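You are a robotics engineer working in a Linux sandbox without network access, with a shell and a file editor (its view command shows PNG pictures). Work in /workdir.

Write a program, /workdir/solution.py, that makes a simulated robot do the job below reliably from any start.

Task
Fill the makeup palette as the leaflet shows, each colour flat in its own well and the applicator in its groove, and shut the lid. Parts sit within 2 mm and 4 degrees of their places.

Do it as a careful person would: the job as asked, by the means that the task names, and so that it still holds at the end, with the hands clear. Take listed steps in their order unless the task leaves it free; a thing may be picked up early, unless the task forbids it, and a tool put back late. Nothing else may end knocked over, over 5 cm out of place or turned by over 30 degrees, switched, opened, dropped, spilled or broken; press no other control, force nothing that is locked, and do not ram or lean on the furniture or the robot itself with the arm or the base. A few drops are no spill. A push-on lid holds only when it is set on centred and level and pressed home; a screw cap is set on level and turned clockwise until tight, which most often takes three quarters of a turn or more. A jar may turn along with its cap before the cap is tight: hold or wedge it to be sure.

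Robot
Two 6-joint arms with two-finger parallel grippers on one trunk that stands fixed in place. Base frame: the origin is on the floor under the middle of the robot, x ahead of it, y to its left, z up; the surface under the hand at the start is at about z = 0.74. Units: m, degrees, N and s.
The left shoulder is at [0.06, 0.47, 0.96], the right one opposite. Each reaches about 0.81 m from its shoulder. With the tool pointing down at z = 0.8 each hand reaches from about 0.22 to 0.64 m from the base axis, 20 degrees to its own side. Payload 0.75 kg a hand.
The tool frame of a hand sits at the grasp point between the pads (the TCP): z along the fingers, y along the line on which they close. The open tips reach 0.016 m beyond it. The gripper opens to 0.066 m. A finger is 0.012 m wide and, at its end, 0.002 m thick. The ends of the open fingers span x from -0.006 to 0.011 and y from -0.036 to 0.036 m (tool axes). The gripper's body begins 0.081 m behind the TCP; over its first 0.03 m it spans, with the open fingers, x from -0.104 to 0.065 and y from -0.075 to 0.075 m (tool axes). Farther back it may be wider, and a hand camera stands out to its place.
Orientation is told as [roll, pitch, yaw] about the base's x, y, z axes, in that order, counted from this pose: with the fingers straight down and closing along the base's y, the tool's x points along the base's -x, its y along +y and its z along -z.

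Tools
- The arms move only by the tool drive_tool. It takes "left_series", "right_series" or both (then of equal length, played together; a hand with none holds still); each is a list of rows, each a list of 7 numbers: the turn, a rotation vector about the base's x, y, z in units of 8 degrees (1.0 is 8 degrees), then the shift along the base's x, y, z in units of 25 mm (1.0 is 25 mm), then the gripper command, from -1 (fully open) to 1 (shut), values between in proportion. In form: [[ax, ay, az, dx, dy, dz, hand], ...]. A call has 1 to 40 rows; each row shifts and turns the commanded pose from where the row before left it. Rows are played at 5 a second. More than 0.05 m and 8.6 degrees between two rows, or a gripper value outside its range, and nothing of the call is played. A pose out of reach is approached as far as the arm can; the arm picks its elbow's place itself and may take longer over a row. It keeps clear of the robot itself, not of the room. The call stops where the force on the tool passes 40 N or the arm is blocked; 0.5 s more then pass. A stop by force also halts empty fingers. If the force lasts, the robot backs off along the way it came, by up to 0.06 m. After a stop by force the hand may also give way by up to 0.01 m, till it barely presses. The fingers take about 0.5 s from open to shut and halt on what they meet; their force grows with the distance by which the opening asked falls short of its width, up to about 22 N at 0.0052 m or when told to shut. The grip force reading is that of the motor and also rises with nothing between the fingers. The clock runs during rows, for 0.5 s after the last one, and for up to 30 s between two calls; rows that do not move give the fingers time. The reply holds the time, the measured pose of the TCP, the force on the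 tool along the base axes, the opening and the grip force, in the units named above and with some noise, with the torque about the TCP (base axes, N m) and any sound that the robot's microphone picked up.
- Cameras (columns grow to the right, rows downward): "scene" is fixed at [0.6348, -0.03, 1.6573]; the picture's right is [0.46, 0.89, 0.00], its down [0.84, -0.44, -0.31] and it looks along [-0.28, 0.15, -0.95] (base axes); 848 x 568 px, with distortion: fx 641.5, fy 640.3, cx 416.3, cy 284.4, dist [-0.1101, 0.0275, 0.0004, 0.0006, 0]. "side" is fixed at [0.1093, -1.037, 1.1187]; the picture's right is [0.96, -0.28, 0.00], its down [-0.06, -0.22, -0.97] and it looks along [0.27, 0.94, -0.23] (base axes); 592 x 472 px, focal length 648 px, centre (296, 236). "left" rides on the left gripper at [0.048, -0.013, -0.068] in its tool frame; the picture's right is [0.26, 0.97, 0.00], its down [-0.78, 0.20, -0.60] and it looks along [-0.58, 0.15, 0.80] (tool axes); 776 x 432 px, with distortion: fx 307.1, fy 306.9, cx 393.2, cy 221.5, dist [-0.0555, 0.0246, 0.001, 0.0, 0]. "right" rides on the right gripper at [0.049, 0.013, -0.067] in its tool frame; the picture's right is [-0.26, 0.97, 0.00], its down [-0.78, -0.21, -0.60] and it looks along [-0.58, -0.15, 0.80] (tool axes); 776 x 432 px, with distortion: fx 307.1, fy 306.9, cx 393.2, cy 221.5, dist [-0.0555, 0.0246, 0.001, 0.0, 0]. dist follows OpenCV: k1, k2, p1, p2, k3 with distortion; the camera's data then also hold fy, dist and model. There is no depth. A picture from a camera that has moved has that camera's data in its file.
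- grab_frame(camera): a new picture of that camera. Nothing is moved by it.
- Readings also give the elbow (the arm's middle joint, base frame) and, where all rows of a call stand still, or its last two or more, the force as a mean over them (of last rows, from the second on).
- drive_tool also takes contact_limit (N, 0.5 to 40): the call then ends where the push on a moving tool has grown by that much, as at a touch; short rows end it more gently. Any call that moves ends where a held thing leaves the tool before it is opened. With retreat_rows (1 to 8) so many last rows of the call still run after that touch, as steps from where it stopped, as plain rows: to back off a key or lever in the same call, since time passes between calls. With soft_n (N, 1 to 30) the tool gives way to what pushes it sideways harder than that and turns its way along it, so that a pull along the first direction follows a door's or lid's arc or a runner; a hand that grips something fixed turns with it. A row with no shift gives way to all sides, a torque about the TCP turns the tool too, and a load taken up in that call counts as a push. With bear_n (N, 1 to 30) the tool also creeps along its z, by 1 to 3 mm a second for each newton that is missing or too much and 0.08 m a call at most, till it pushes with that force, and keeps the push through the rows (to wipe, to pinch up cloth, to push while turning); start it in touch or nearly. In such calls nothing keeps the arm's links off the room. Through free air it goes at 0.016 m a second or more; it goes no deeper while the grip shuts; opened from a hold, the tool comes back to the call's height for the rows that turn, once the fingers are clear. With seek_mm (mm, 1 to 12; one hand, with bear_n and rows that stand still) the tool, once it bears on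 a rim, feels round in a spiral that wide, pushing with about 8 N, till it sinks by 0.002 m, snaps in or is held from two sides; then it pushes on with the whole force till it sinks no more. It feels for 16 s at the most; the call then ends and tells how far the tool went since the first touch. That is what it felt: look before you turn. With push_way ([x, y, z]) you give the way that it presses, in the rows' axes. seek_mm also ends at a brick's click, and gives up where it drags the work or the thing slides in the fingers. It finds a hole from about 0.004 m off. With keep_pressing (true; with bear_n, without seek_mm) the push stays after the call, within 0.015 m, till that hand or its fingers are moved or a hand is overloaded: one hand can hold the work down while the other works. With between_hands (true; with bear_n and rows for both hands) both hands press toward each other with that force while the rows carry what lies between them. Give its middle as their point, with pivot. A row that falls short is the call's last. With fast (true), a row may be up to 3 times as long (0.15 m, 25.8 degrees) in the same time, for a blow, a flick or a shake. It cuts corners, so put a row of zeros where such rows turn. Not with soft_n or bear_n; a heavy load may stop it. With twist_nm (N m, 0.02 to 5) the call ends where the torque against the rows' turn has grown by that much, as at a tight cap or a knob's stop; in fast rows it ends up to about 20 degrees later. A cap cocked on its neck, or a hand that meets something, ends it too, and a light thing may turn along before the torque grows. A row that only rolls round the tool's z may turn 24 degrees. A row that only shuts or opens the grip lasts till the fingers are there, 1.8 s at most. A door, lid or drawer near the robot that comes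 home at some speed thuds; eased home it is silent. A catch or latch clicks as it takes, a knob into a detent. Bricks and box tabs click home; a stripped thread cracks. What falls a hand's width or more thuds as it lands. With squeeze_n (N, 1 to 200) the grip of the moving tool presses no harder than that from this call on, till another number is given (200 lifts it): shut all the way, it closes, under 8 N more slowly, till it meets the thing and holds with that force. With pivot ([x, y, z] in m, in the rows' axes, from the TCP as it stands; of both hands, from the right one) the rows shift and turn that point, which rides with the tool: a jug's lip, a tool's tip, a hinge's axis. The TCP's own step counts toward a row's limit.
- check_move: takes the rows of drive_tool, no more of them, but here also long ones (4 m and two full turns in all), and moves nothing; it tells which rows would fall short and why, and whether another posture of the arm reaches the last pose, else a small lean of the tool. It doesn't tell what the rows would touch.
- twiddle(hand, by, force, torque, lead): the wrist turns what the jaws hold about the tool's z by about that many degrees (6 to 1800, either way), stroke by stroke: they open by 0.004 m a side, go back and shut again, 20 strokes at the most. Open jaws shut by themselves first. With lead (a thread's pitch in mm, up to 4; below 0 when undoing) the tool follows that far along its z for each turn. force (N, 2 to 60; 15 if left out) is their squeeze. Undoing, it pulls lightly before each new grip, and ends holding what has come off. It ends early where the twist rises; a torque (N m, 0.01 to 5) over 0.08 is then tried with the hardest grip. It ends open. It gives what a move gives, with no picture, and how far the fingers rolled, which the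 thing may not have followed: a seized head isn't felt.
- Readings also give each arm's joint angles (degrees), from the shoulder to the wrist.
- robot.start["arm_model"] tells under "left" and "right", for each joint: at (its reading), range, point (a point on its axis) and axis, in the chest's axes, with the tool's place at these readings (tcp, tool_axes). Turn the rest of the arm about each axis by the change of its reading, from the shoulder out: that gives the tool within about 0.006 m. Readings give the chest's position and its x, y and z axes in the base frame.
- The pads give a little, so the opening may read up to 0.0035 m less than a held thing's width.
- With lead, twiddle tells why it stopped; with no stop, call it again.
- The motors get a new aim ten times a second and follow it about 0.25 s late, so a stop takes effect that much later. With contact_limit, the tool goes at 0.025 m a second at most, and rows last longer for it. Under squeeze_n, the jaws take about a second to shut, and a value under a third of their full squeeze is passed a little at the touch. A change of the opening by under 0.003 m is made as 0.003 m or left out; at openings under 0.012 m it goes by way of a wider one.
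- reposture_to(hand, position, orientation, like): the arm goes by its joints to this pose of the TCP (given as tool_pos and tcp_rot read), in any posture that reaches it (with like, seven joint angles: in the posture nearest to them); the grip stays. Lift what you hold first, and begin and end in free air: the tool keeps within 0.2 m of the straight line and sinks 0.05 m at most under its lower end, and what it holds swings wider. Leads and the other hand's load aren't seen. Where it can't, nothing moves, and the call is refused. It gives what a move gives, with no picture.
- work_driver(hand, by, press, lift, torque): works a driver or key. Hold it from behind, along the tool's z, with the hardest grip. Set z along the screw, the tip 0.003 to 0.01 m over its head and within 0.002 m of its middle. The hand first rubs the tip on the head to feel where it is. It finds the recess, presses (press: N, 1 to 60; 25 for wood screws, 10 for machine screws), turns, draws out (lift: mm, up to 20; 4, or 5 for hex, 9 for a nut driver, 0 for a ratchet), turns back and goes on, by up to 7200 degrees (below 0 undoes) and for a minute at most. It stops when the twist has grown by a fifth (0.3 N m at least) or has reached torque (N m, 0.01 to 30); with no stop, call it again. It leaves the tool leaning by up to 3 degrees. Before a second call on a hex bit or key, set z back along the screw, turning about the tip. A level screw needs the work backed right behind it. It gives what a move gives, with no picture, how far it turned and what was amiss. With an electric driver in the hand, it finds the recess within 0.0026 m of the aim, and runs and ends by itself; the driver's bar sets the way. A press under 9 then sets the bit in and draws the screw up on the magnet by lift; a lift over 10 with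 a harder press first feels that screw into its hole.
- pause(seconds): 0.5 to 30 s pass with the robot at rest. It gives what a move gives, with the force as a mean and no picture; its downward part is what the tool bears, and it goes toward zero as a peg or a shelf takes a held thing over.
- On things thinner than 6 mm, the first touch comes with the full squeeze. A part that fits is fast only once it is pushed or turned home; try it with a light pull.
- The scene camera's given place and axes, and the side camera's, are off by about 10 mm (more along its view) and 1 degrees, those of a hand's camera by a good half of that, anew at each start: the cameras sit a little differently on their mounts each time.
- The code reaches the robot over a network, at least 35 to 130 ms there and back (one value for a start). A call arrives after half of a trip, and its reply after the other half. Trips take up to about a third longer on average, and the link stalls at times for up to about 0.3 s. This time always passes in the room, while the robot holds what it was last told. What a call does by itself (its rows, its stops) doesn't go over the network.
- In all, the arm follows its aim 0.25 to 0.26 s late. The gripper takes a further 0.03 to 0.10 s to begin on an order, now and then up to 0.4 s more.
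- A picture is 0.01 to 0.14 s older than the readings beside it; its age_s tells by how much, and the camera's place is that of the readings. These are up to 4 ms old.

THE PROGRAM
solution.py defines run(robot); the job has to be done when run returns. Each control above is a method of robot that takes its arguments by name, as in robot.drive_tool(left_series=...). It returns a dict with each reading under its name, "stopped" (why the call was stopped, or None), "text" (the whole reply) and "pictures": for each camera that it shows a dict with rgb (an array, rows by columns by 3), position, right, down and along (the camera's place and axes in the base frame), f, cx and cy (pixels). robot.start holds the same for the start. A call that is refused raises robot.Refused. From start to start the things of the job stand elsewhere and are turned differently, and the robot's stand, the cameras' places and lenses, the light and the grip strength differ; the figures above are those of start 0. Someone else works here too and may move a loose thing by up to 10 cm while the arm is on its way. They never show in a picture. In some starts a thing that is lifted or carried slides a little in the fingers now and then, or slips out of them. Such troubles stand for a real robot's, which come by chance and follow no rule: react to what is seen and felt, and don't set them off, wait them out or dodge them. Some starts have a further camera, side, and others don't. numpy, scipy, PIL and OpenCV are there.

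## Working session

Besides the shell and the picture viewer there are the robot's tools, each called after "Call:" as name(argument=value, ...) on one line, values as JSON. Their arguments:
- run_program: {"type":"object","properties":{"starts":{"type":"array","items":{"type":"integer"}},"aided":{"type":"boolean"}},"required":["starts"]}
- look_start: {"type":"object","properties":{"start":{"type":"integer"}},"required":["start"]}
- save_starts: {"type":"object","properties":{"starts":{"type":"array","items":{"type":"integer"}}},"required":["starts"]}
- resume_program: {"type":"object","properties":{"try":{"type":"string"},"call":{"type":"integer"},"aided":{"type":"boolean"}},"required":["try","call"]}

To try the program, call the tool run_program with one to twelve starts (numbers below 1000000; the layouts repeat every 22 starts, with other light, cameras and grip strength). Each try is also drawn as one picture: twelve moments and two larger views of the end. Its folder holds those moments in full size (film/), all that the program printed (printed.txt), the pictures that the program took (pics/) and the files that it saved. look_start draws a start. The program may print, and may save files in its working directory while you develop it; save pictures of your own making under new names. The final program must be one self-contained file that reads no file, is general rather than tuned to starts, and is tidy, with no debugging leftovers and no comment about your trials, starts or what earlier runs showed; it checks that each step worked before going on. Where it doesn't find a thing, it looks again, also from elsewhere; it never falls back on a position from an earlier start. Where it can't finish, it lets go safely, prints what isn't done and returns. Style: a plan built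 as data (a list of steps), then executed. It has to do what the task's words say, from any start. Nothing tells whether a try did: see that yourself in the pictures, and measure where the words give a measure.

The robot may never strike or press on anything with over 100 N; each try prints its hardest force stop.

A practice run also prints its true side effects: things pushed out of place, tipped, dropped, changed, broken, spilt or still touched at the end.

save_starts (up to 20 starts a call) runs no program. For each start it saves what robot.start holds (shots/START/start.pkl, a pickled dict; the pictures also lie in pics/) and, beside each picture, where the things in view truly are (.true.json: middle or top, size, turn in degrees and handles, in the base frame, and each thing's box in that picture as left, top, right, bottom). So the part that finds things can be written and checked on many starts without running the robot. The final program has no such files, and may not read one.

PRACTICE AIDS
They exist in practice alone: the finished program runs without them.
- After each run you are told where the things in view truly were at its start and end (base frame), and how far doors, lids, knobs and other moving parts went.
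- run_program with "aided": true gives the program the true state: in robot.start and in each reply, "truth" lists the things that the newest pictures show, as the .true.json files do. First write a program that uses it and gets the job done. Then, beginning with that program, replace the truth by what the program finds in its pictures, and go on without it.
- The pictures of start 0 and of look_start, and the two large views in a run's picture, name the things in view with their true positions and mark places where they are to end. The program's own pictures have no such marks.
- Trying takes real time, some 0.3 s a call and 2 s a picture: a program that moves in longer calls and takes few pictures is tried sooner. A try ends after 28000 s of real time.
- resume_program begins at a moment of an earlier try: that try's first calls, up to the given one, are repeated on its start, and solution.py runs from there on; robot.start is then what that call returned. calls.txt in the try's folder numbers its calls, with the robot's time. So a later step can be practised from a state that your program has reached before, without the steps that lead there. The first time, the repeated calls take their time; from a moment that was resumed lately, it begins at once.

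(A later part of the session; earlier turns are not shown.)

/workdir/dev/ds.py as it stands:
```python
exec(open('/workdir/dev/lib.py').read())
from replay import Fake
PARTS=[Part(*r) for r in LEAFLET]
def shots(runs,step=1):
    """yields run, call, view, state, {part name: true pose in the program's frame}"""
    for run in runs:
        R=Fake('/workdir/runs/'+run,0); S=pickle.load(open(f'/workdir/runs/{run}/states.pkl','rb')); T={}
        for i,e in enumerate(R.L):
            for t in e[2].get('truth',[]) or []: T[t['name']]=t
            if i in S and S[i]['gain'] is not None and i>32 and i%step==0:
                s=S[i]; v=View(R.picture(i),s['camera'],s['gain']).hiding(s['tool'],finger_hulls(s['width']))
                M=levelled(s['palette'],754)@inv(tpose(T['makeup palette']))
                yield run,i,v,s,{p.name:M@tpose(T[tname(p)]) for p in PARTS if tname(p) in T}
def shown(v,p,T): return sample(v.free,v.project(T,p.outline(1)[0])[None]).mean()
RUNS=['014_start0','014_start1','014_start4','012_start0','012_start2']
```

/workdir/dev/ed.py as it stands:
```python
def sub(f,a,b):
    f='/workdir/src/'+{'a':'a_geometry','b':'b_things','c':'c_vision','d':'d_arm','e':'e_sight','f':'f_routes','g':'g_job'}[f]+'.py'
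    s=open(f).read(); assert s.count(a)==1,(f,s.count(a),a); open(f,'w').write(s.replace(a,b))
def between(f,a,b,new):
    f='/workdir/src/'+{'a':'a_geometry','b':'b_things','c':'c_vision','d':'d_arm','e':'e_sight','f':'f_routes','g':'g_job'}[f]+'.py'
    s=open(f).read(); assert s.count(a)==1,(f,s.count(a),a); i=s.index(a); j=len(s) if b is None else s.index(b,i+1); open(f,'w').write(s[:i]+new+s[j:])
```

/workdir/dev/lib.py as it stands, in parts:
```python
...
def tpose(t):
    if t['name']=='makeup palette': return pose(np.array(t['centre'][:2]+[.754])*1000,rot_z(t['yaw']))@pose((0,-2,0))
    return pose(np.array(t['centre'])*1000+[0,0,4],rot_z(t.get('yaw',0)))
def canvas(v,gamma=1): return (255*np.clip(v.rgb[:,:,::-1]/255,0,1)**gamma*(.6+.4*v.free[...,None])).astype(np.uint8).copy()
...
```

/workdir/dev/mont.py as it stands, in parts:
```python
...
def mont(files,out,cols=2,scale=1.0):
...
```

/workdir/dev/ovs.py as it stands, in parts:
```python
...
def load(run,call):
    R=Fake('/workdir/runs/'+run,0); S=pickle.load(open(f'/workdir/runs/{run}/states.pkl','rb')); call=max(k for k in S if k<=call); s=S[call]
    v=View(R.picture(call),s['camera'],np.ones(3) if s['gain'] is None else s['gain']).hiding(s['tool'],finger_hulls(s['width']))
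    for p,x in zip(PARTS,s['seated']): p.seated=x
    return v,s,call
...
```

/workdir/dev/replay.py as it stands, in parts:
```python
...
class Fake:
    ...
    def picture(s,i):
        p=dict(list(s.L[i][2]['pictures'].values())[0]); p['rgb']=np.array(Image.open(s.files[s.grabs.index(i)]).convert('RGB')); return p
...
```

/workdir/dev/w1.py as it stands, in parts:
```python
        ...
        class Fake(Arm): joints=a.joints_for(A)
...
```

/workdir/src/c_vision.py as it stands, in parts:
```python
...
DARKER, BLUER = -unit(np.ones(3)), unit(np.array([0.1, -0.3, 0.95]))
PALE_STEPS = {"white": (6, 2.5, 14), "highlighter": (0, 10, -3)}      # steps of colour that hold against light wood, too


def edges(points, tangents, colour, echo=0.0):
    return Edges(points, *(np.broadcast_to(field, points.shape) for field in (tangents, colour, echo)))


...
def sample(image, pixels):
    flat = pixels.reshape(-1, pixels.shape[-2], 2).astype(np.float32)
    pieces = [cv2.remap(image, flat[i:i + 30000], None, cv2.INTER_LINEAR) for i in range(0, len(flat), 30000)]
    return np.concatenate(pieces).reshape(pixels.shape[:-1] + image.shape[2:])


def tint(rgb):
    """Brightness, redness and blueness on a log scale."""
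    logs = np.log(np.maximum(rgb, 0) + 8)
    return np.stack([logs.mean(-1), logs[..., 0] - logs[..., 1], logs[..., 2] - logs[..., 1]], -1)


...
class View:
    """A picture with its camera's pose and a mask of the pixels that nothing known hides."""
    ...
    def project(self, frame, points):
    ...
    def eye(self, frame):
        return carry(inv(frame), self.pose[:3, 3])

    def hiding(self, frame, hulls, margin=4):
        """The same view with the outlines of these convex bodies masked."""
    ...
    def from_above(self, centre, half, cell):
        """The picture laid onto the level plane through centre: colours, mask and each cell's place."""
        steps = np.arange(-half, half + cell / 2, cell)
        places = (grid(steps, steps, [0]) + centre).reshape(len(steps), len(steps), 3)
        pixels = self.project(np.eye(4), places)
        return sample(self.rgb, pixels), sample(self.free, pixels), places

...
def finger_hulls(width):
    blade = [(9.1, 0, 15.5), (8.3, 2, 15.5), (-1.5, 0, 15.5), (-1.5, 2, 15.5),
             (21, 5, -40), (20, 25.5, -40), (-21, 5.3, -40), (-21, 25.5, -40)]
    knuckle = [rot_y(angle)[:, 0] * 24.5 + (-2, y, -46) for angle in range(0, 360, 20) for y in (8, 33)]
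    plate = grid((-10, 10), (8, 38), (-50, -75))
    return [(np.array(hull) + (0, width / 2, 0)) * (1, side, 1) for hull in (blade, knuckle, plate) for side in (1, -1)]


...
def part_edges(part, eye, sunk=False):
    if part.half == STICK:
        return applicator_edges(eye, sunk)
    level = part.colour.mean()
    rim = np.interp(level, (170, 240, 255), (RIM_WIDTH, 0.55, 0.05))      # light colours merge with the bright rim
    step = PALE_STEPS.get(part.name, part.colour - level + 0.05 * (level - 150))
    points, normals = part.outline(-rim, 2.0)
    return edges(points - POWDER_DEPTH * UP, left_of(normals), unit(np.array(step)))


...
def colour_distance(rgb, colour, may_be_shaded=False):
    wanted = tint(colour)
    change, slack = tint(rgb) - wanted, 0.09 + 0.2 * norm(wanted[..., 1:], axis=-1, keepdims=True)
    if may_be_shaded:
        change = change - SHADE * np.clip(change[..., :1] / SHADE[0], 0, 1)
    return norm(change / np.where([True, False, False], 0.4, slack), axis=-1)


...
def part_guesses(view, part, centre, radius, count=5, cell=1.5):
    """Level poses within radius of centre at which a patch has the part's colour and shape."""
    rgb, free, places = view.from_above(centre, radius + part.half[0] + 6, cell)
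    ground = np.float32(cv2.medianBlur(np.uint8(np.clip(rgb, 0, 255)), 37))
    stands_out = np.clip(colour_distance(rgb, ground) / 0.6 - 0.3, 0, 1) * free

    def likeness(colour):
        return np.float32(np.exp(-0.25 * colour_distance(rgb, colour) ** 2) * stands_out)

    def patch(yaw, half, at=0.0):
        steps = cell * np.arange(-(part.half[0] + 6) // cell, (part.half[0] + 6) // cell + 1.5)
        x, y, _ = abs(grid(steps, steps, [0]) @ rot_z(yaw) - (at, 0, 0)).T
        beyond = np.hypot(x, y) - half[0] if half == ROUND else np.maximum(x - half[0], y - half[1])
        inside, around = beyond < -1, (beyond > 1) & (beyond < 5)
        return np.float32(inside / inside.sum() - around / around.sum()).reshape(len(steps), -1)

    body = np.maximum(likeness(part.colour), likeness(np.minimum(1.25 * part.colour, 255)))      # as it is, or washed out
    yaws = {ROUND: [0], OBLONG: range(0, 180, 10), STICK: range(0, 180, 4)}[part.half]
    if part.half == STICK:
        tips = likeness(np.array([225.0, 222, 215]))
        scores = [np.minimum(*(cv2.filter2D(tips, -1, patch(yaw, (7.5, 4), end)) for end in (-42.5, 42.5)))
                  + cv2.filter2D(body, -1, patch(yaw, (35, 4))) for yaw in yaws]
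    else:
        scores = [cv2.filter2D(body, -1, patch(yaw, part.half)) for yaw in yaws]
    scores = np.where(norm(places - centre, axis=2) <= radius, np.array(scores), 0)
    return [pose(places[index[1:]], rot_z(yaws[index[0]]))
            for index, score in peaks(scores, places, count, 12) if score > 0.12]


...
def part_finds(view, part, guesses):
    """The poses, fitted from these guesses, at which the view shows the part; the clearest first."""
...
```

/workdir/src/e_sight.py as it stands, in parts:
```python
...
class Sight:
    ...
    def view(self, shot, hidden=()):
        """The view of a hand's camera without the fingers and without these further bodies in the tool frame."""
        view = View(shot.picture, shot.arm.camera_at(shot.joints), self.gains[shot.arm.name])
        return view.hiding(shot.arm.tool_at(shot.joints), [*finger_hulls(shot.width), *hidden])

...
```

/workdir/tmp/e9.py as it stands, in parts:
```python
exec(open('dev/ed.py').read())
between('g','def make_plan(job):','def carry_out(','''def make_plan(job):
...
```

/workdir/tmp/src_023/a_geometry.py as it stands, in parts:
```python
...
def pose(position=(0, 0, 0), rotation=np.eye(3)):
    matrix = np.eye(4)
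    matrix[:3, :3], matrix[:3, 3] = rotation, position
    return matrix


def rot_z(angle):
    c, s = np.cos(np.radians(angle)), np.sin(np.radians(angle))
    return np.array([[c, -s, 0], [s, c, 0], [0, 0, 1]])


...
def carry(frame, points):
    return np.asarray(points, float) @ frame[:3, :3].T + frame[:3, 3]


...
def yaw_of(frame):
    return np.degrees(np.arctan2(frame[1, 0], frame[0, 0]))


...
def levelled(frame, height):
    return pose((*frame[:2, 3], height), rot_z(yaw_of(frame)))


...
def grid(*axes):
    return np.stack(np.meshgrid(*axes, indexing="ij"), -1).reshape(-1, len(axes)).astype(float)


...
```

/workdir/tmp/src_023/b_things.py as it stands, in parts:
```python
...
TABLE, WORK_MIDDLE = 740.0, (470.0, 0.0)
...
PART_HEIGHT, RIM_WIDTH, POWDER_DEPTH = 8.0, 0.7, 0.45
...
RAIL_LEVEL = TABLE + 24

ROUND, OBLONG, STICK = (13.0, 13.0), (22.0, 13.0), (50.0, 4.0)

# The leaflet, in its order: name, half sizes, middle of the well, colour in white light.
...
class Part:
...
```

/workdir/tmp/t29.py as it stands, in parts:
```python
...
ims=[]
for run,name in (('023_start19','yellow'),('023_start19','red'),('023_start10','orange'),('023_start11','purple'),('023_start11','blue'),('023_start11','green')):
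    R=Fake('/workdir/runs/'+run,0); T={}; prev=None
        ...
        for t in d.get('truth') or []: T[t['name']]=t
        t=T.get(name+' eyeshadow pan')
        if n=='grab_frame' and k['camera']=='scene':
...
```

View /workdir/tmp/m.png

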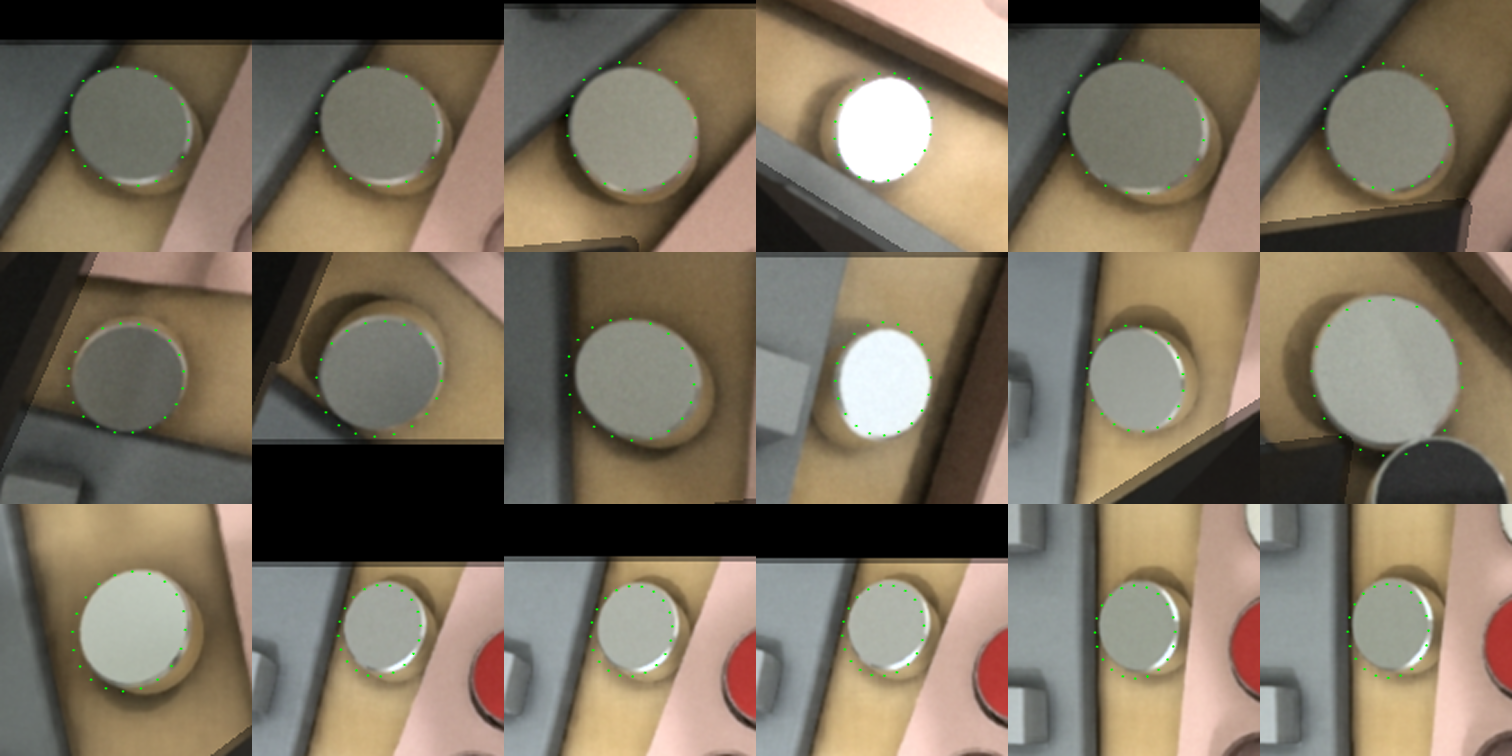

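```bash
cd /workdir; cat > tmp/e.py <<'EOF'
exec(open('dev/ed.py').read())
sub('b','''ROUND, OBLONG, STICK = (13.0, 13.0), (22.0, 13.0), (50.0, 4.0)
''','''ROUND, OBLONG, STICK, ON_EDGE = (13.0, 13.0), (22.0, 13.0), (50.0, 4.0), (13.0, 4.0)
BACK, METAL = "overturned pan", (160, 157, 148)
''')
sub('c','''PALE_STEPS = {"white": (6, 2.5, 14), "highlighter": (0, 10, -3)}      # steps of colour that hold against light wood, too
''','''PALE_STEPS = {"white": (6, 2.5, 14), "highlighter": (0, 10, -3), BACK: (0, 2, 10)}      # these hold against wood, too
''')
sub('c','''    rim = np.interp(level, (170, 240, 255), (RIM_WIDTH, 0.55, 0.05))      # light colours merge with the bright rim
''','''    rim = np.interp(level, (170, 240, 255), (RIM_WIDTH, 0.55, 0.05))      # light colours merge with the bright rim
    rim *= part.name != BACK
''')
sub('c','''yaws = {ROUND: [0], OBLONG: range(0, 180, 10), STICK: range(0, 180, 4)}[part.half]''','''yaws = range(0, 180, {ROUND: 180, STICK: 4}.get(part.half, 10))''')
EOF
python3 tmp/e.py; cat > tmp/t32.py <<'EOF'
exec(open('/workdir/dev/ds.py').read())
np.set_printoptions(suppress=True,precision=2,linewidth=200,legacy='1.25')
SC=pickle.load(open('tmp/scenes.pkl','rb')); F={}
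def pic(run,i):
    if run not in F: F[run]=Fake('/workdir/runs/'+run,0)
    return F[run].picture(i)
def what(s,P):
    d=[(norm(1000*np.array(t['centre'][:2])-P[:2,3]),n.split()[0],t.get('tilt',0)) for n,t in s['T'].items() if 'pan' in n or 'appl' in n]
    return min(d) if min(d)[0]<14 else ('-',P[:2,3].round(),'pal',carry(inv(s['palette']),P[:3,3])[:2].round())
if __name__=='__main__':
  for s in SC:
    v=View(pic(s['run'],s['call']),s['camera'],s['gain']); o=[]
    for half in (ROUND,OBLONG):
        back=Part(BACK,half,(0,0),METAL)
        o+=[(half[0],what(s,f)) for f in part_finds(v,back,part_guesses(v,back,np.array([*WORK_MIDDLE,RAIL_LEVEL]),400))]
    want=[n.split()[0] for n,t in s['T'].items() if 'pan' in n and t.get('tilt',0)>150]
    got=[w[1] for _,w in o if w[0]!='-' and w[2]>150]; false=[x for x in o if x[1][0]=='-' or x[1][2]<150]
    if set(want)-set(got) or false: print(s['run'],s['call'],'missed',set(want)-set(got),'false',false)
EOF
python3 tmp/t32.py | cut -c1-250
```

```text
022_start14 34 missed set() false [(22.0, ('-', array([772., 148.]), 'pal', array([-175.,  249.])))]
022_start3 48 missed set() false [(22.0, (2.1550577807914695, 'highlighter', 0))]
022_start3 387 missed set() false [(13.0, ('-', array([433., -49.]), 'pal', array([-13., -14.]))), (22.0, (0.5554857578307038, 'highlighter', 0))]
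022_start9 37 missed set() false [(22.0, (0.7884003008857545, 'highlighter', 0)), (22.0, ('-', array([ 436., -122.]), 'pal', array([ 73., -58.])))]
022_start9 368 missed set() false [(22.0, (0.28155200361923644, 'highlighter', 0)), (22.0, ('-', array([ 436., -126.]), 'pal', array([ 73., -58.])))]
022_start9 454 missed set() false [(22.0, ('-', array([ 436., -126.]), 'pal', array([ 73., -58.])))]
023_start10 347 missed {'orange'} false []
023_start10 573 missed {'orange'} false []
023_start10 689 missed {'orange'} false []
023_start10 799 missed {'orange'} false []
023_start10 919 missed {'orange'} false []
023_start10 970 missed {'orange'} false [(22.0, ('-', array([ 411., -183.]), 'pal', array([ 36., 152.])))]
023_start10 1077 missed {'orange'} false []
023_start10 1186 missed {'orange'} false []
023_start10 1253 missed {'orange'} false []
023_start10 1336 missed {'orange'} false []
023_start10 1361 missed {'orange'} false [(22.0, (6.703388434949897, 'highlighter', 0))]
023_start10 1432 missed {'orange'} false [(22.0, (2.826056291502257, 'highlighter', 0))]
023_start10 1563 missed {'orange'} false []
023_start10 1636 missed {'orange'} false []
023_start11 1562 missed set() false [(22.0, (1.9932537300546755, 'highlighter', 14))]
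024_start25 120 missed set() false [(22.0, ('-', array([834.,  90.]), 'pal', array([-179.,  311.])))]
024_start25 324 missed set() false [(22.0, ('-', array([ 441., -127.]), 'pal', array([ 75., -59.])))]
024_start29 34 missed set() false [(22.0, (1.0645562009991845, 'highlighter', 0)), (22.0, ('-', array([ 435., -157.]), 'pal', array([ 73., -58.])))]
024_start29 129 missed set() false [(22.0, (2.012666643657646, 'highlighter', 0)), (22.0, ('-', array([ 436., -156.]), 'pal', array([ 72., -57.])))]
024_start29 300 missed set() false [(22.0, (0.41852781573921216, 'highlighter', 0)), (22.0, ('-', array([ 437., -155.]), 'pal', array([ 73., -58.])))]
024_start31 33 missed set() false [(22.0, (0.3505693576713849, 'highlighter', 0)), (22.0, ('-', array([ 438., -119.]), 'pal', array([ 70., -56.])))]
024_start31 268 missed set() false [(22.0, (1.0284863326006135, 'highlighter', 0)), (22.0, ('-', array([ 439., -121.]), 'pal', array([ 71., -56.])))]
024_start31 656 missed set() false [(22.0, (1.7324854114743895, 'highlighter', 0)), (22.0, ('-', array([ 441., -119.]), 'pal', array([ 71., -56.])))]
024_start32 34 missed set() false [(22.0, (2.7611394432476715, 'highlighter', 0)), (22.0, ('-', array([378.,  29.]), 'pal', array([ 81., -57.])))]
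024_start32 415 missed set() false [(22.0, (2.9894289522279482, 'highlighter', 0)), (22.0, ('-', array([379.,  27.]), 'pal', array([ 81., -57.])))]
024_start32 642 missed set() false [(22.0, ('-', array([379.,  25.]), 'pal', array([ 80., -57.])))]
```

```bash
cd /workdir; cat > tmp/t33.py <<'EOF'
exec(open('/workdir/tmp/t32.py').read().split("if __name__")[0])
_peaks=peaks
def peaks(*a):
    global LAST; LAST=_peaks(*a); return LAST
for s in SC:
    want=[n.split()[0] for n,t in s['T'].items() if 'pan' in n and 60<t.get('tilt',0)<120]
    if not want and s['call']>40 or (want and s['call']>1200): continue
    v=View(pic(s['run'],s['call']),s['camera'],s['gain']); edge=Part('edge',ON_EDGE,(0,0),(215,208,190))
    G=part_guesses(v,edge,np.array([*WORK_MIDDLE,768.]),300,count=30); o=[]
    for g,(_,sc) in zip(G,LAST):
        w=what(s,g); near=[t for n,t in s['T'].items() if ('pan' in n and t.get('tilt',0)<60 or t.get('tilt',0)>120) and norm(1000*np.array(t['centre'][:2])-g[:2,3])<20]
        a=s['T'].get('applicator'); 
        if near or g[0,3]>620 or g[0,3]<260 or (a and norm(1000*np.array(a['centre'][:2])-g[:2,3])<56): continue
        o.append(f"{sc:.2f} "+(f'*{w[1]}* {w[0]:.0f}mm {yaw_of(g):.0f}' if w[0]!='-' else f'{w[3]}'))
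    print(s['run'][:3],s['run'][9:],s['call'],want,' | '.join(o[:5]))
EOF
python3 tmp/t33.py | cut -c1-200
```

```text
022 10 34 [] 0.59 [-156.  -66.] | 0.59 [-149. -115.] | 0.59 [-137. -202.] | 0.57 [-136. -215.] | 0.56 [-148. -145.]
022 11 34 [] 0.63 [55. 68.] | 0.50 [ 90. -62.] | 0.47 [-53.  69.] | 0.47 [ 92. -32.] | 0.46 [ 38. -71.]
022 13 33 [] 0.63 [55. 77.] | 0.58 [ 87. 122.] | 0.53 [-53.  76.] | 0.52 [ 90. -15.] | 0.50 [261. -21.]
022 14 34 [] 0.63 [56. 69.] | 0.46 [ 93. -61.] | 0.45 [92. 53.] | 0.44 [-52.  69.] | 0.43 [ 53. -70.]
022 17 32 [] 0.66 [55. 68.] | 0.58 [ 88. 183.] | 0.56 [ 63. 183.] | 0.53 [-54.  69.] | 0.52 [ 90. -61.]
022 19 33 [] 0.61 [55. 72.] | 0.49 [-53.  73.] | 0.45 [ 89. -58.] | 0.41 [92. 56.] | 0.41 [235. -65.]
022 20 32 [] 0.59 [54. 68.] | 0.50 [ 49. -70.] | 0.50 [ 35. -69.] | 0.50 [  1. -69.] | 0.49 [-54.  69.]
022 6 32 [] 0.67 [56. 70.] | 0.57 [ 90. 162.] | 0.48 [ 78. 162.] | 0.45 [ 90. -25.] | 0.44 [ 90. -37.]
022 7 34 [] 0.69 [54. 70.] | 0.58 [-54.  68.] | 0.49 [90. -9.] | 0.48 [ 90. -21.] | 0.47 [ 89. -33.]
022 9 37 [] 0.64 [55. 72.] | 0.60 [ 89. -18.] | 0.57 [ 88. -30.] | 0.56 [-13. -46.] | 0.51 [90. 55.]
023 10 34 [] 0.59 [-156.  -66.] | 0.59 [-149. -115.] | 0.58 [-137. -202.] | 0.57 [-136. -215.] | 0.57 [-148. -145.]
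023 11 34 [] 0.63 [55. 68.] | 0.50 [ 90. -62.] | 0.47 [-53.  69.] | 0.47 [ 92. -32.] | 0.46 [ 38. -71.]
023 11 611 ['green'] 0.62 [56. 67.] | 0.61 *green* 4mm 90 | 0.50 [ 90. -63.] | 0.48 [ 91. -36.] | 0.47 [ 52. -71.]
023 11 819 ['blue', 'green'] 0.62 [56. 67.] | 0.60 *green* 4mm 90 | 0.50 [ 90. -63.] | 0.48 [ 91. -34.] | 0.47 [91. -6.]
023 19 33 [] 0.61 [55. 72.] | 0.49 [-53.  73.] | 0.45 [ 89. -58.] | 0.41 [92. 56.] | 0.41 [235. -65.]
023 19 519 ['red'] 0.56 [56. 73.] | 0.48 [-53.  73.] | 0.45 [ 89. -57.] | 0.42 [90. 55.] | 0.42 [236. -63.]
023 19 747 ['red'] 0.59 [56. 73.] | 0.50 [-53.  73.] | 0.48 [ 89. -57.] | 0.42 [90. 55.] | 0.42 [236. -63.]
023 19 847 ['red'] 0.57 [56. 72.] | 0.51 [-53.  72.] | 0.45 [ 89. -58.] | 0.42 [90. 56.] | 0.41 [236. -63.]
023 19 957 ['red'] 0.53 [55. 72.] | 0.51 [-53.  72.] | 0.47 [ 90. -57.] | 0.42 [233. -64.] | 0.42 [91. 56.]
023 19 1071 ['red'] 0.53 [55. 72.] | 0.53 [-53.  72.] | 0.45 [ 90. -57.] | 0.43 [91. 56.] | 0.42 [233. -64.]
023 19 1135 ['red'] 0.58 [-53.  72.] | 0.56 [56. 72.] | 0.47 [ 89. -58.] | 0.47 [91. 56.] | 0.43 [234. -63.]
024 23 32 [] 0.56 [-55.  68.] | 0.49 [ 87. -63.] | 0.48 [52. 68.] | 0.48 [ 88. -25.] | 0.46 [ 87. -10.]
024 25 34 [] 0.67 [57. 70.] | 0.46 [ 93. -61.] | 0.45 [  8. -69.] | 0.44 [ 38. -69.] | 0.43 [ 20. -69.]
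024 26 32 [] 0.69 [58. 73.] | 0.61 [-51.  74.] | 0.59 [-102.  147.] | 0.52 [-59. 145.] | 0.48 [-117.  147.]
024 27 33 [] 0.55 [55. 69.] | 0.44 [ 52. -70.] | 0.44 [92. -1.]
024 29 34 [] 0.72 [55. 73.] | 0.54 [ 89. -27.] | 0.54 [ 89. -15.] | 0.49 [ 89. -58.] | 0.49 [-55.  71.]
024 31 33 [] 0.57 [ 86. -26.] | 0.54 [-55.  72.] | 0.53 [85. -6.] | 0.53 [86.  9.] | 0.53 [52. 72.]
024 32 34 [] 0.66 [50. 42.] | 0.61 [51.  9.] | 0.57 [ 24. -66.] | 0.57 [ -7. -65.] | 0.56 [  9. -65.]
024 35 33 [] 0.79 [55. 68.] | 0.53 [-53.  67.] | 0.49 [ 90. -64.] | 0.49 [ 32. -72.] | 0.49 [ 46. -72.]
024 37 38 [] 0.58 [55. 72.] | 0.55 [-94. 153.] | 0.55 [-38. 153.] | 0.50 [-80. 152.] | 0.50 [-87.  56.]
024 40 32 [] 0.68 [54. 68.] | 0.59 [ 38. 145.] | 0.54 [-371.  169.] | 0.53 [-122.  146.] | 0.51 [-55.  69.]
024 41 33 [] 0.69 [53. 68.] | 0.51 [-55.  69.] | 0.48 [ 87. -63.] | 0.44 [89. 27.] | 0.43 [ 49. -72.]
024 42 32 [] 0.56 [55. 69.] | 0.45 [-53.  69.] | 0.44 [ 91. -62.]
```

```bash
cd /workdir; cat > tmp/t34.py <<'EOF'
exec(open('/workdir/dev/ds.py').read())
np.set_printoptions(suppress=True,precision=2,linewidth=200,legacy='1.25')
ims=[]; out=[]
for run,name in (('023_start19','red'),('023_start11','blue'),('023_start11','green')):
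    R=Fake('/workdir/runs/'+run,0); S=pickle.load(open(f'runs/{run}/states.pkl','rb')); T={}; seen=[]
    for i,(n,k,d) in enumerate(R.L):
        for t in d.get('truth') or []: T[t['name']]=t
        t=T.get(name+' eyeshadow pan')
        if i in S and t and 80<t.get('tilt',0)<100 and S[i]['tool'][2,3]>920 and len(seen)<5:
            s=S[i]
            if any(norm(s['tool'][:3,3]-x)<40 for x in seen): continue
            seen.append(s['tool'][:3,3]); M=levelled(s['palette'],754)@inv(tpose(T['makeup palette'])); P=M@pose(1000*np.array(t['centre']))
            v=View(R.picture(i),s['camera'],s['gain']).hiding(s['tool'],finger_hulls(s['width'])); out.append((run,i,s,name,P))
            px=np.clip(v.project(P,np.zeros((1,3)))[0].astype(int),-30,(805,461)); im=cv2.copyMakeBorder(canvas(v),70,70,70,70,0)[px[1]+30:px[1]+110,px[0]+30:px[0]+110]; im=cv2.resize(im,None,fx=3,fy=3,interpolation=cv2.INTER_CUBIC)
            cv2.putText(im,f'{i} {(s["camera"]-P)[:3,3].round()}',(5,15),0,.45,(0,255,255)); ims.append(im)
mont(ims,'tmp/m.png',5); pickle.dump(out,open('tmp/edges.pkl','wb'))
EOF
python3 tmp/t34.py
```

```text
(no output)
```

View /workdir/tmp/m.png

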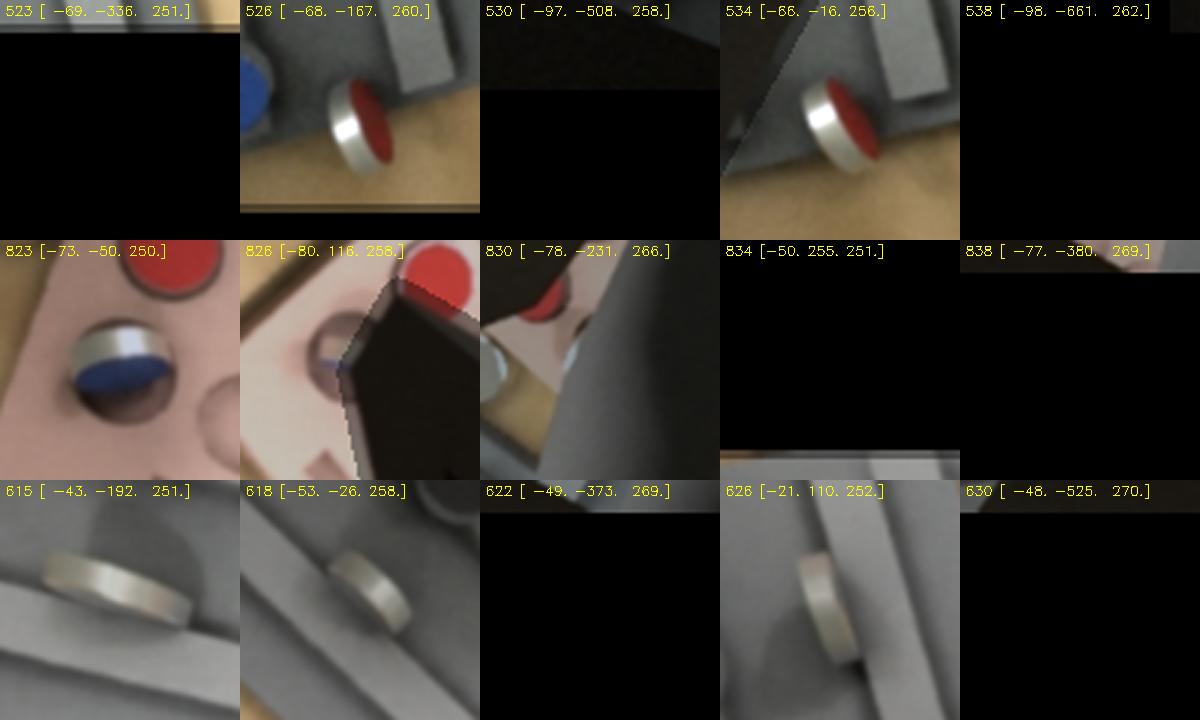

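```bash
cd /workdir; cat > tmp/t35.py <<'EOF'
exec(open('/workdir/tmp/t32.py').read().split("if __name__")[0])
def bands(view,earlier,moved,known,cell=1.5):
    rgb,free,places=view.from_above(np.array([*WORK_MIDDLE,768.]),330,cell)
    shifts=grid((-1.5,0,1.5),(-1.5,0,1.5),[0])
    change=np.min([colour_distance(rgb,sample(earlier.rgb,earlier.project(f,places+s))) for f in (np.eye(4),moved) for s in shifts],0)
    bright=np.float32(tint(rgb)[...,2]*.5+tint(rgb)[...,0]-tint(rgb)[...,1])
    new=cv2.GaussianBlur(np.float32(np.clip(change/.4-.3,0,1)*free),(0,0),2)
    steps=cell*np.arange(-14,15); scores=[]; yaws=range(0,180,10)
    for yaw in yaws:
        x,y,_=(grid(steps,steps,[0])@rot_z(yaw)).T
        def mean(cx,cy,hx,hy):
            k=((abs(x-cx)<hx)&(abs(y-cy)<hy)).reshape(29,29); return cv2.filter2D(bright,-1,np.float32(k/k.sum()))
        scores.append(new*(mean(0,0,10,2.5)-np.max([mean(0,7.5,10,2),mean(0,-7.5,10,2),mean(18,0,3,3),mean(-18,0,3,3)],0)))
    scores=np.array(scores)
    for k in known: scores[:,norm(places[...,:2]-k[:2],axis=2)<15]=0
    return [(pose(places[i[1:]],rot_z(yaws[i[0]])),sc) for i,sc in peaks(scores,places,3,15)]
first={}
for s in SC:
    v=View(pic(s['run'],s['call']),s['camera'],s['gain'])
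    if s['run'] not in first: first[s['run']]=(v,s['palette']); continue
    v0,W0=first[s['run']]; v.pose=v0.pose; v=View(pic(s['run'],s['call']),v0.pose,v0.gain)
    want=[n.split()[0] for n,t in s['T'].items() if 'pan' in n and 60<t.get('tilt',0)<120]
    if s['call']>1200: continue
    known=[1000*np.array(t['centre'])+d*rot_z(t.get('yaw',0))[:,0] for n,t in s['T'].items() if ('pan' in n and not 60<t.get('tilt',0)<120 or 'appl' in n) for d in ([0] if 'eyesh' in n else (-10,10) if 'pan' in n else (-42,0,42))]
    o=[]
    for g,sc in bands(v,v0,W0@inv(s['palette']),known):
        w=what(s,g); o.append(f"{sc:.2f} "+(f'*{w[1]}* {w[0]:.0f}mm {yaw_of(g):.0f}' if w[0]!='-' else f'{w[1]}'))
    if want or float(o[0][:4])>.06: print(s['run'][:3],s['run'][9:],s['call'],want,' | '.join(o))
EOF
python3 tmp/t35.py | cut -c1-200
```

```text
022 11 397 [] 0.21 [566. 147.] | 0.20 [510. 216.] | 0.20 [564. 212.]
022 11 582 [] 0.24 [ 536. -234.] | 0.22 [ 488. -236.] | 0.21 [566. 147.]
022 13 585 [] 0.30 [594. 111.] | 0.28 [594. 165.] | 0.24 [593. 218.]
022 14 561 [] 0.20 [594. 260.] | 0.20 [593. 159.] | 0.19 [596. 278.]
022 14 605 [] 0.20 [594. 262.] | 0.20 [593. 158.] | 0.19 [484. 147.]
022 17 115 [] 0.19 [408.  63.] | 0.18 [462.  60.] | 0.18 [408.  48.]
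022 17 374 [] 0.21 [408. 177.] | 0.20 [516.  48.] | 0.20 [408.  63.]
022 18 476 [] 0.28 [564.  21.] | 0.27 [558. 126.] | 0.26 [562.  75.]
022 18 498 [] 0.28 [564.  21.] | 0.28 [558. 128.] | 0.25 [562.  75.]
022 19 251 [] 0.25 [600. 195.] | 0.20 [584. 261.] | 0.20 [578. 184.]
022 19 515 [] 0.23 [600. 196.] | 0.21 [582. 244.] | 0.20 [578. 192.]
022 20 116 [] 0.18 [458.  50.] | 0.17 [458.  69.] | 0.16 [512.  64.]
022 20 305 [] 0.21 [460. 176.] | 0.21 [568. 122.] | 0.21 [568.  45.]
022 3 387 [] 0.18 [568. 228.] | 0.17 [458.  98.] | 0.17 [512. 226.]
022 3 609 [] 0.23 [ 550. -280.] | 0.20 [ 500. -282.] | 0.18 [568. 226.]
022 6 122 [] 0.19 [426.  48.] | 0.18 [426.  66.] | 0.17 [480.  63.]
022 6 396 [] 0.22 [556.  58.] | 0.21 [533.  45.] | 0.20 [536. 106.]
022 7 165 [] 0.20 [458.  50.] | 0.18 [512.  56.] | 0.18 [458.  68.]
022 9 368 [] 0.18 [598. 165.] | 0.18 [575. 150.] | 0.17 [574.  94.]
022 9 454 [] 0.18 [575. 150.] | 0.18 [598. 164.] | 0.18 [574.  94.]
023 10 137 [] 0.18 [466. 111.] | 0.18 [412. 106.] | 0.16 [412. 122.]
023 10 237 [] 0.18 [466. 111.] | 0.18 [412. 106.] | 0.16 [412. 122.]
023 10 347 [] 0.34 [544. 168.] | 0.18 [466. 111.] | 0.18 [521. 158.]
023 10 573 [] 0.34 [544. 168.] | 0.21 [413. 228.] | 0.18 [521. 158.]
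023 10 689 [] 0.33 [544. 170.] | 0.28 [544. 114.] | 0.21 [521.  96.]
023 10 799 [] 0.33 [544. 170.] | 0.28 [544. 114.] | 0.22 [467. 228.]
023 10 919 [] 0.32 [544. 170.] | 0.26 [544. 116.] | 0.22 [467. 228.]
023 10 970 [] 0.28 [544. 171.] | 0.25 [544. 117.] | 0.22 [521.  98.]
023 10 1077 [] 0.33 [544. 168.] | 0.30 [544. 224.] | 0.28 [544. 112.]
023 10 1186 [] 0.33 [544. 170.] | 0.31 [544. 224.] | 0.29 [544. 112.]
023 11 61 [] 0.19 [510. 162.] | 0.12 [524. 100.] | 0.10 [512. 146.]
023 11 164 [] 0.19 [456. 148.] | 0.18 [510. 159.] | 0.18 [456. 168.]
023 11 262 [] 0.20 [564. 212.] | 0.19 [456. 148.] | 0.18 [510. 160.]
023 11 457 [] 0.20 [564. 208.] | 0.19 [456. 148.] | 0.18 [456. 165.]
023 11 502 [] 0.20 [564. 208.] | 0.20 [564. 224.] | 0.20 [455. 276.]
023 11 611 ['green'] 0.37 *green* 4mm 80 | 0.22 [558. 146.] | 0.20 [448. 226.]
023 11 819 ['blue', 'green'] 0.37 *blue* 2mm 160 | 0.36 *green* 4mm 70 | 0.22 [558. 146.]
023 19 58 [] 0.20 [526. 208.] | 0.16 [524. 194.] | 0.06 [527. 224.]
023 19 195 [] 0.18 [472. 213.] | 0.18 [524. 200.] | 0.17 [470. 196.]
023 19 410 [] 0.20 [582. 250.] | 0.19 [472. 212.] | 0.19 [524. 200.]
023 19 519 ['red'] 0.21 [584. 261.] | 0.19 [472. 214.] | 0.19 [479. 308.]
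023 19 747 ['red'] 0.25 [600. 196.] | 0.23 [584. 260.] | 0.20 [578. 184.]
023 19 847 ['red'] 0.25 [600. 196.] | 0.20 [584. 262.] | 0.20 [582. 248.]
023 19 957 ['red'] 0.27 [600. 196.] | 0.20 [578. 184.] | 0.20 [584. 262.]
023 19 1071 ['red'] 0.25 [600. 196.] | 0.21 [584. 261.] | 0.20 [533. 306.]
023 19 1135 ['red'] 0.24 [600. 195.] | 0.21 [578. 184.] | 0.20 [588. 315.]
024 23 120 [] 0.19 [536.  58.] | 0.19 [482.  54.] | 0.17 [484.  75.]
024 23 205 [] 0.19 [482.  54.] | 0.18 [536.  56.] | 0.16 [482.  69.]
024 25 120 [] 0.18 [458. 111.] | 0.17 [460.  94.] | 0.15 [514. 108.]
024 25 324 [] 0.21 [568.  96.] | 0.18 [514. 226.] | 0.18 [460. 225.]
024 26 450 [] 0.18 [460. 117.] | 0.18 [515.  75.] | 0.18 [515.  -2.]
024 26 644 [] 0.20 [460. 123.] | 0.18 [515.  52.] | 0.18 [515.  10.]
024 27 567 [] 0.27 [ 538. -285.] | 0.26 [ 490. -286.] | 0.22 [563. 212.]
024 29 129 [] 0.17 [656. -88.] | 0.16 [460.  69.] | 0.16 [461.  48.]
024 29 300 [] 0.21 [590.  63.] | 0.21 [569.  48.] | 0.19 [590. 118.]
024 31 268 [] 0.21 [527. 231.] | 0.20 [599. 166.] | 0.19 [473. 234.]
024 31 656 [] 0.23 [ 491. -280.] | 0.23 [ 539. -280.] | 0.21 [527. 231.]
024 32 415 [] 0.12 [510.  98.] | 0.12 [456. 228.] | 0.11 [402. 228.]
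024 32 642 [] 0.15 [ 480. -274.] | 0.12 [402. 100.] | 0.11 [402. 228.]
024 35 186 [] 0.25 [454. 117.] | 0.18 [455. 102.] | 0.17 [454. 228.]
024 35 235 [] 0.23 [454. 117.] | 0.17 [454.  96.] | 0.16 [454. 226.]
024 37 475 [] 0.30 [414. -40.] | 0.29 [456. -12.] | 0.25 [394. -78.]
024 37 511 [] 0.29 [414. -40.] | 0.29 [456. -12.] | 0.25 [398. -38.]
024 40 441 [] 0.21 [419. 124.] | 0.20 [532.  72.] | 0.20 [536.   2.]
024 40 851 [] 0.22 [478.  66.] | 0.22 [536.   2.] | 0.22 [532.  72.]
024 41 260 [] 0.20 [575. 194.] | 0.20 [521. 198.] | 0.19 [474. 303.]
024 41 495 [] 0.21 [575. 194.] | 0.20 [466. 194.] | 0.19 [472. 258.]
024 42 143 [] 0.19 [458.  46.] | 0.18 [458.  63.] | 0.16 [512.  57.]
024 42 228 [] 0.19 [458.  48.] | 0.18 [458.  63.] | 0.16 [512.  57.]
```

```bash
cd /workdir; ls; wc -l src/*; cat build.sh; cat final.py; ls runs | tail -20
```

```text
__pycache__
build.sh
dev
final.py
pics
runs
shots
solution.py
src
start0
tmp
   90 src/a_geometry.py
   95 src/b_things.py
  366 src/c_vision.py
  251 src/d_arm.py
  225 src/e_sight.py
  133 src/f_routes.py
  559 src/g_job.py
 1719 total
cat src/[a-z]_*.py dev/hook.py ${1:+dev/$1.py} > solution.py && python3 -m py_compile solution.py && echo built
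import glob,re
src=''.join(open(f).read() for f in sorted(glob.glob('src/[a-z]_*.py')))
out=''.join(l for l in src.splitlines(True) if not l.lstrip().startswith('dbg('))
assert 'dbg' not in out and 'ROBOT' not in out and '_tb' not in out
open('solution.py','w').write(out); compile(out,'solution.py','exec')
print(len(out.splitlines()),'lines; over 120:',sum(len(l)>120 for l in out.splitlines()),'max',max(map(len,out.splitlines())))
022_start20
022_start3
022_start6
022_start7
022_start9
023_start10
023_start11
023_start19
024_start23
024_start25
024_start26
024_start27
024_start29
024_start31
024_start32
024_start35
024_start37
024_start40
024_start41
024_start42
```

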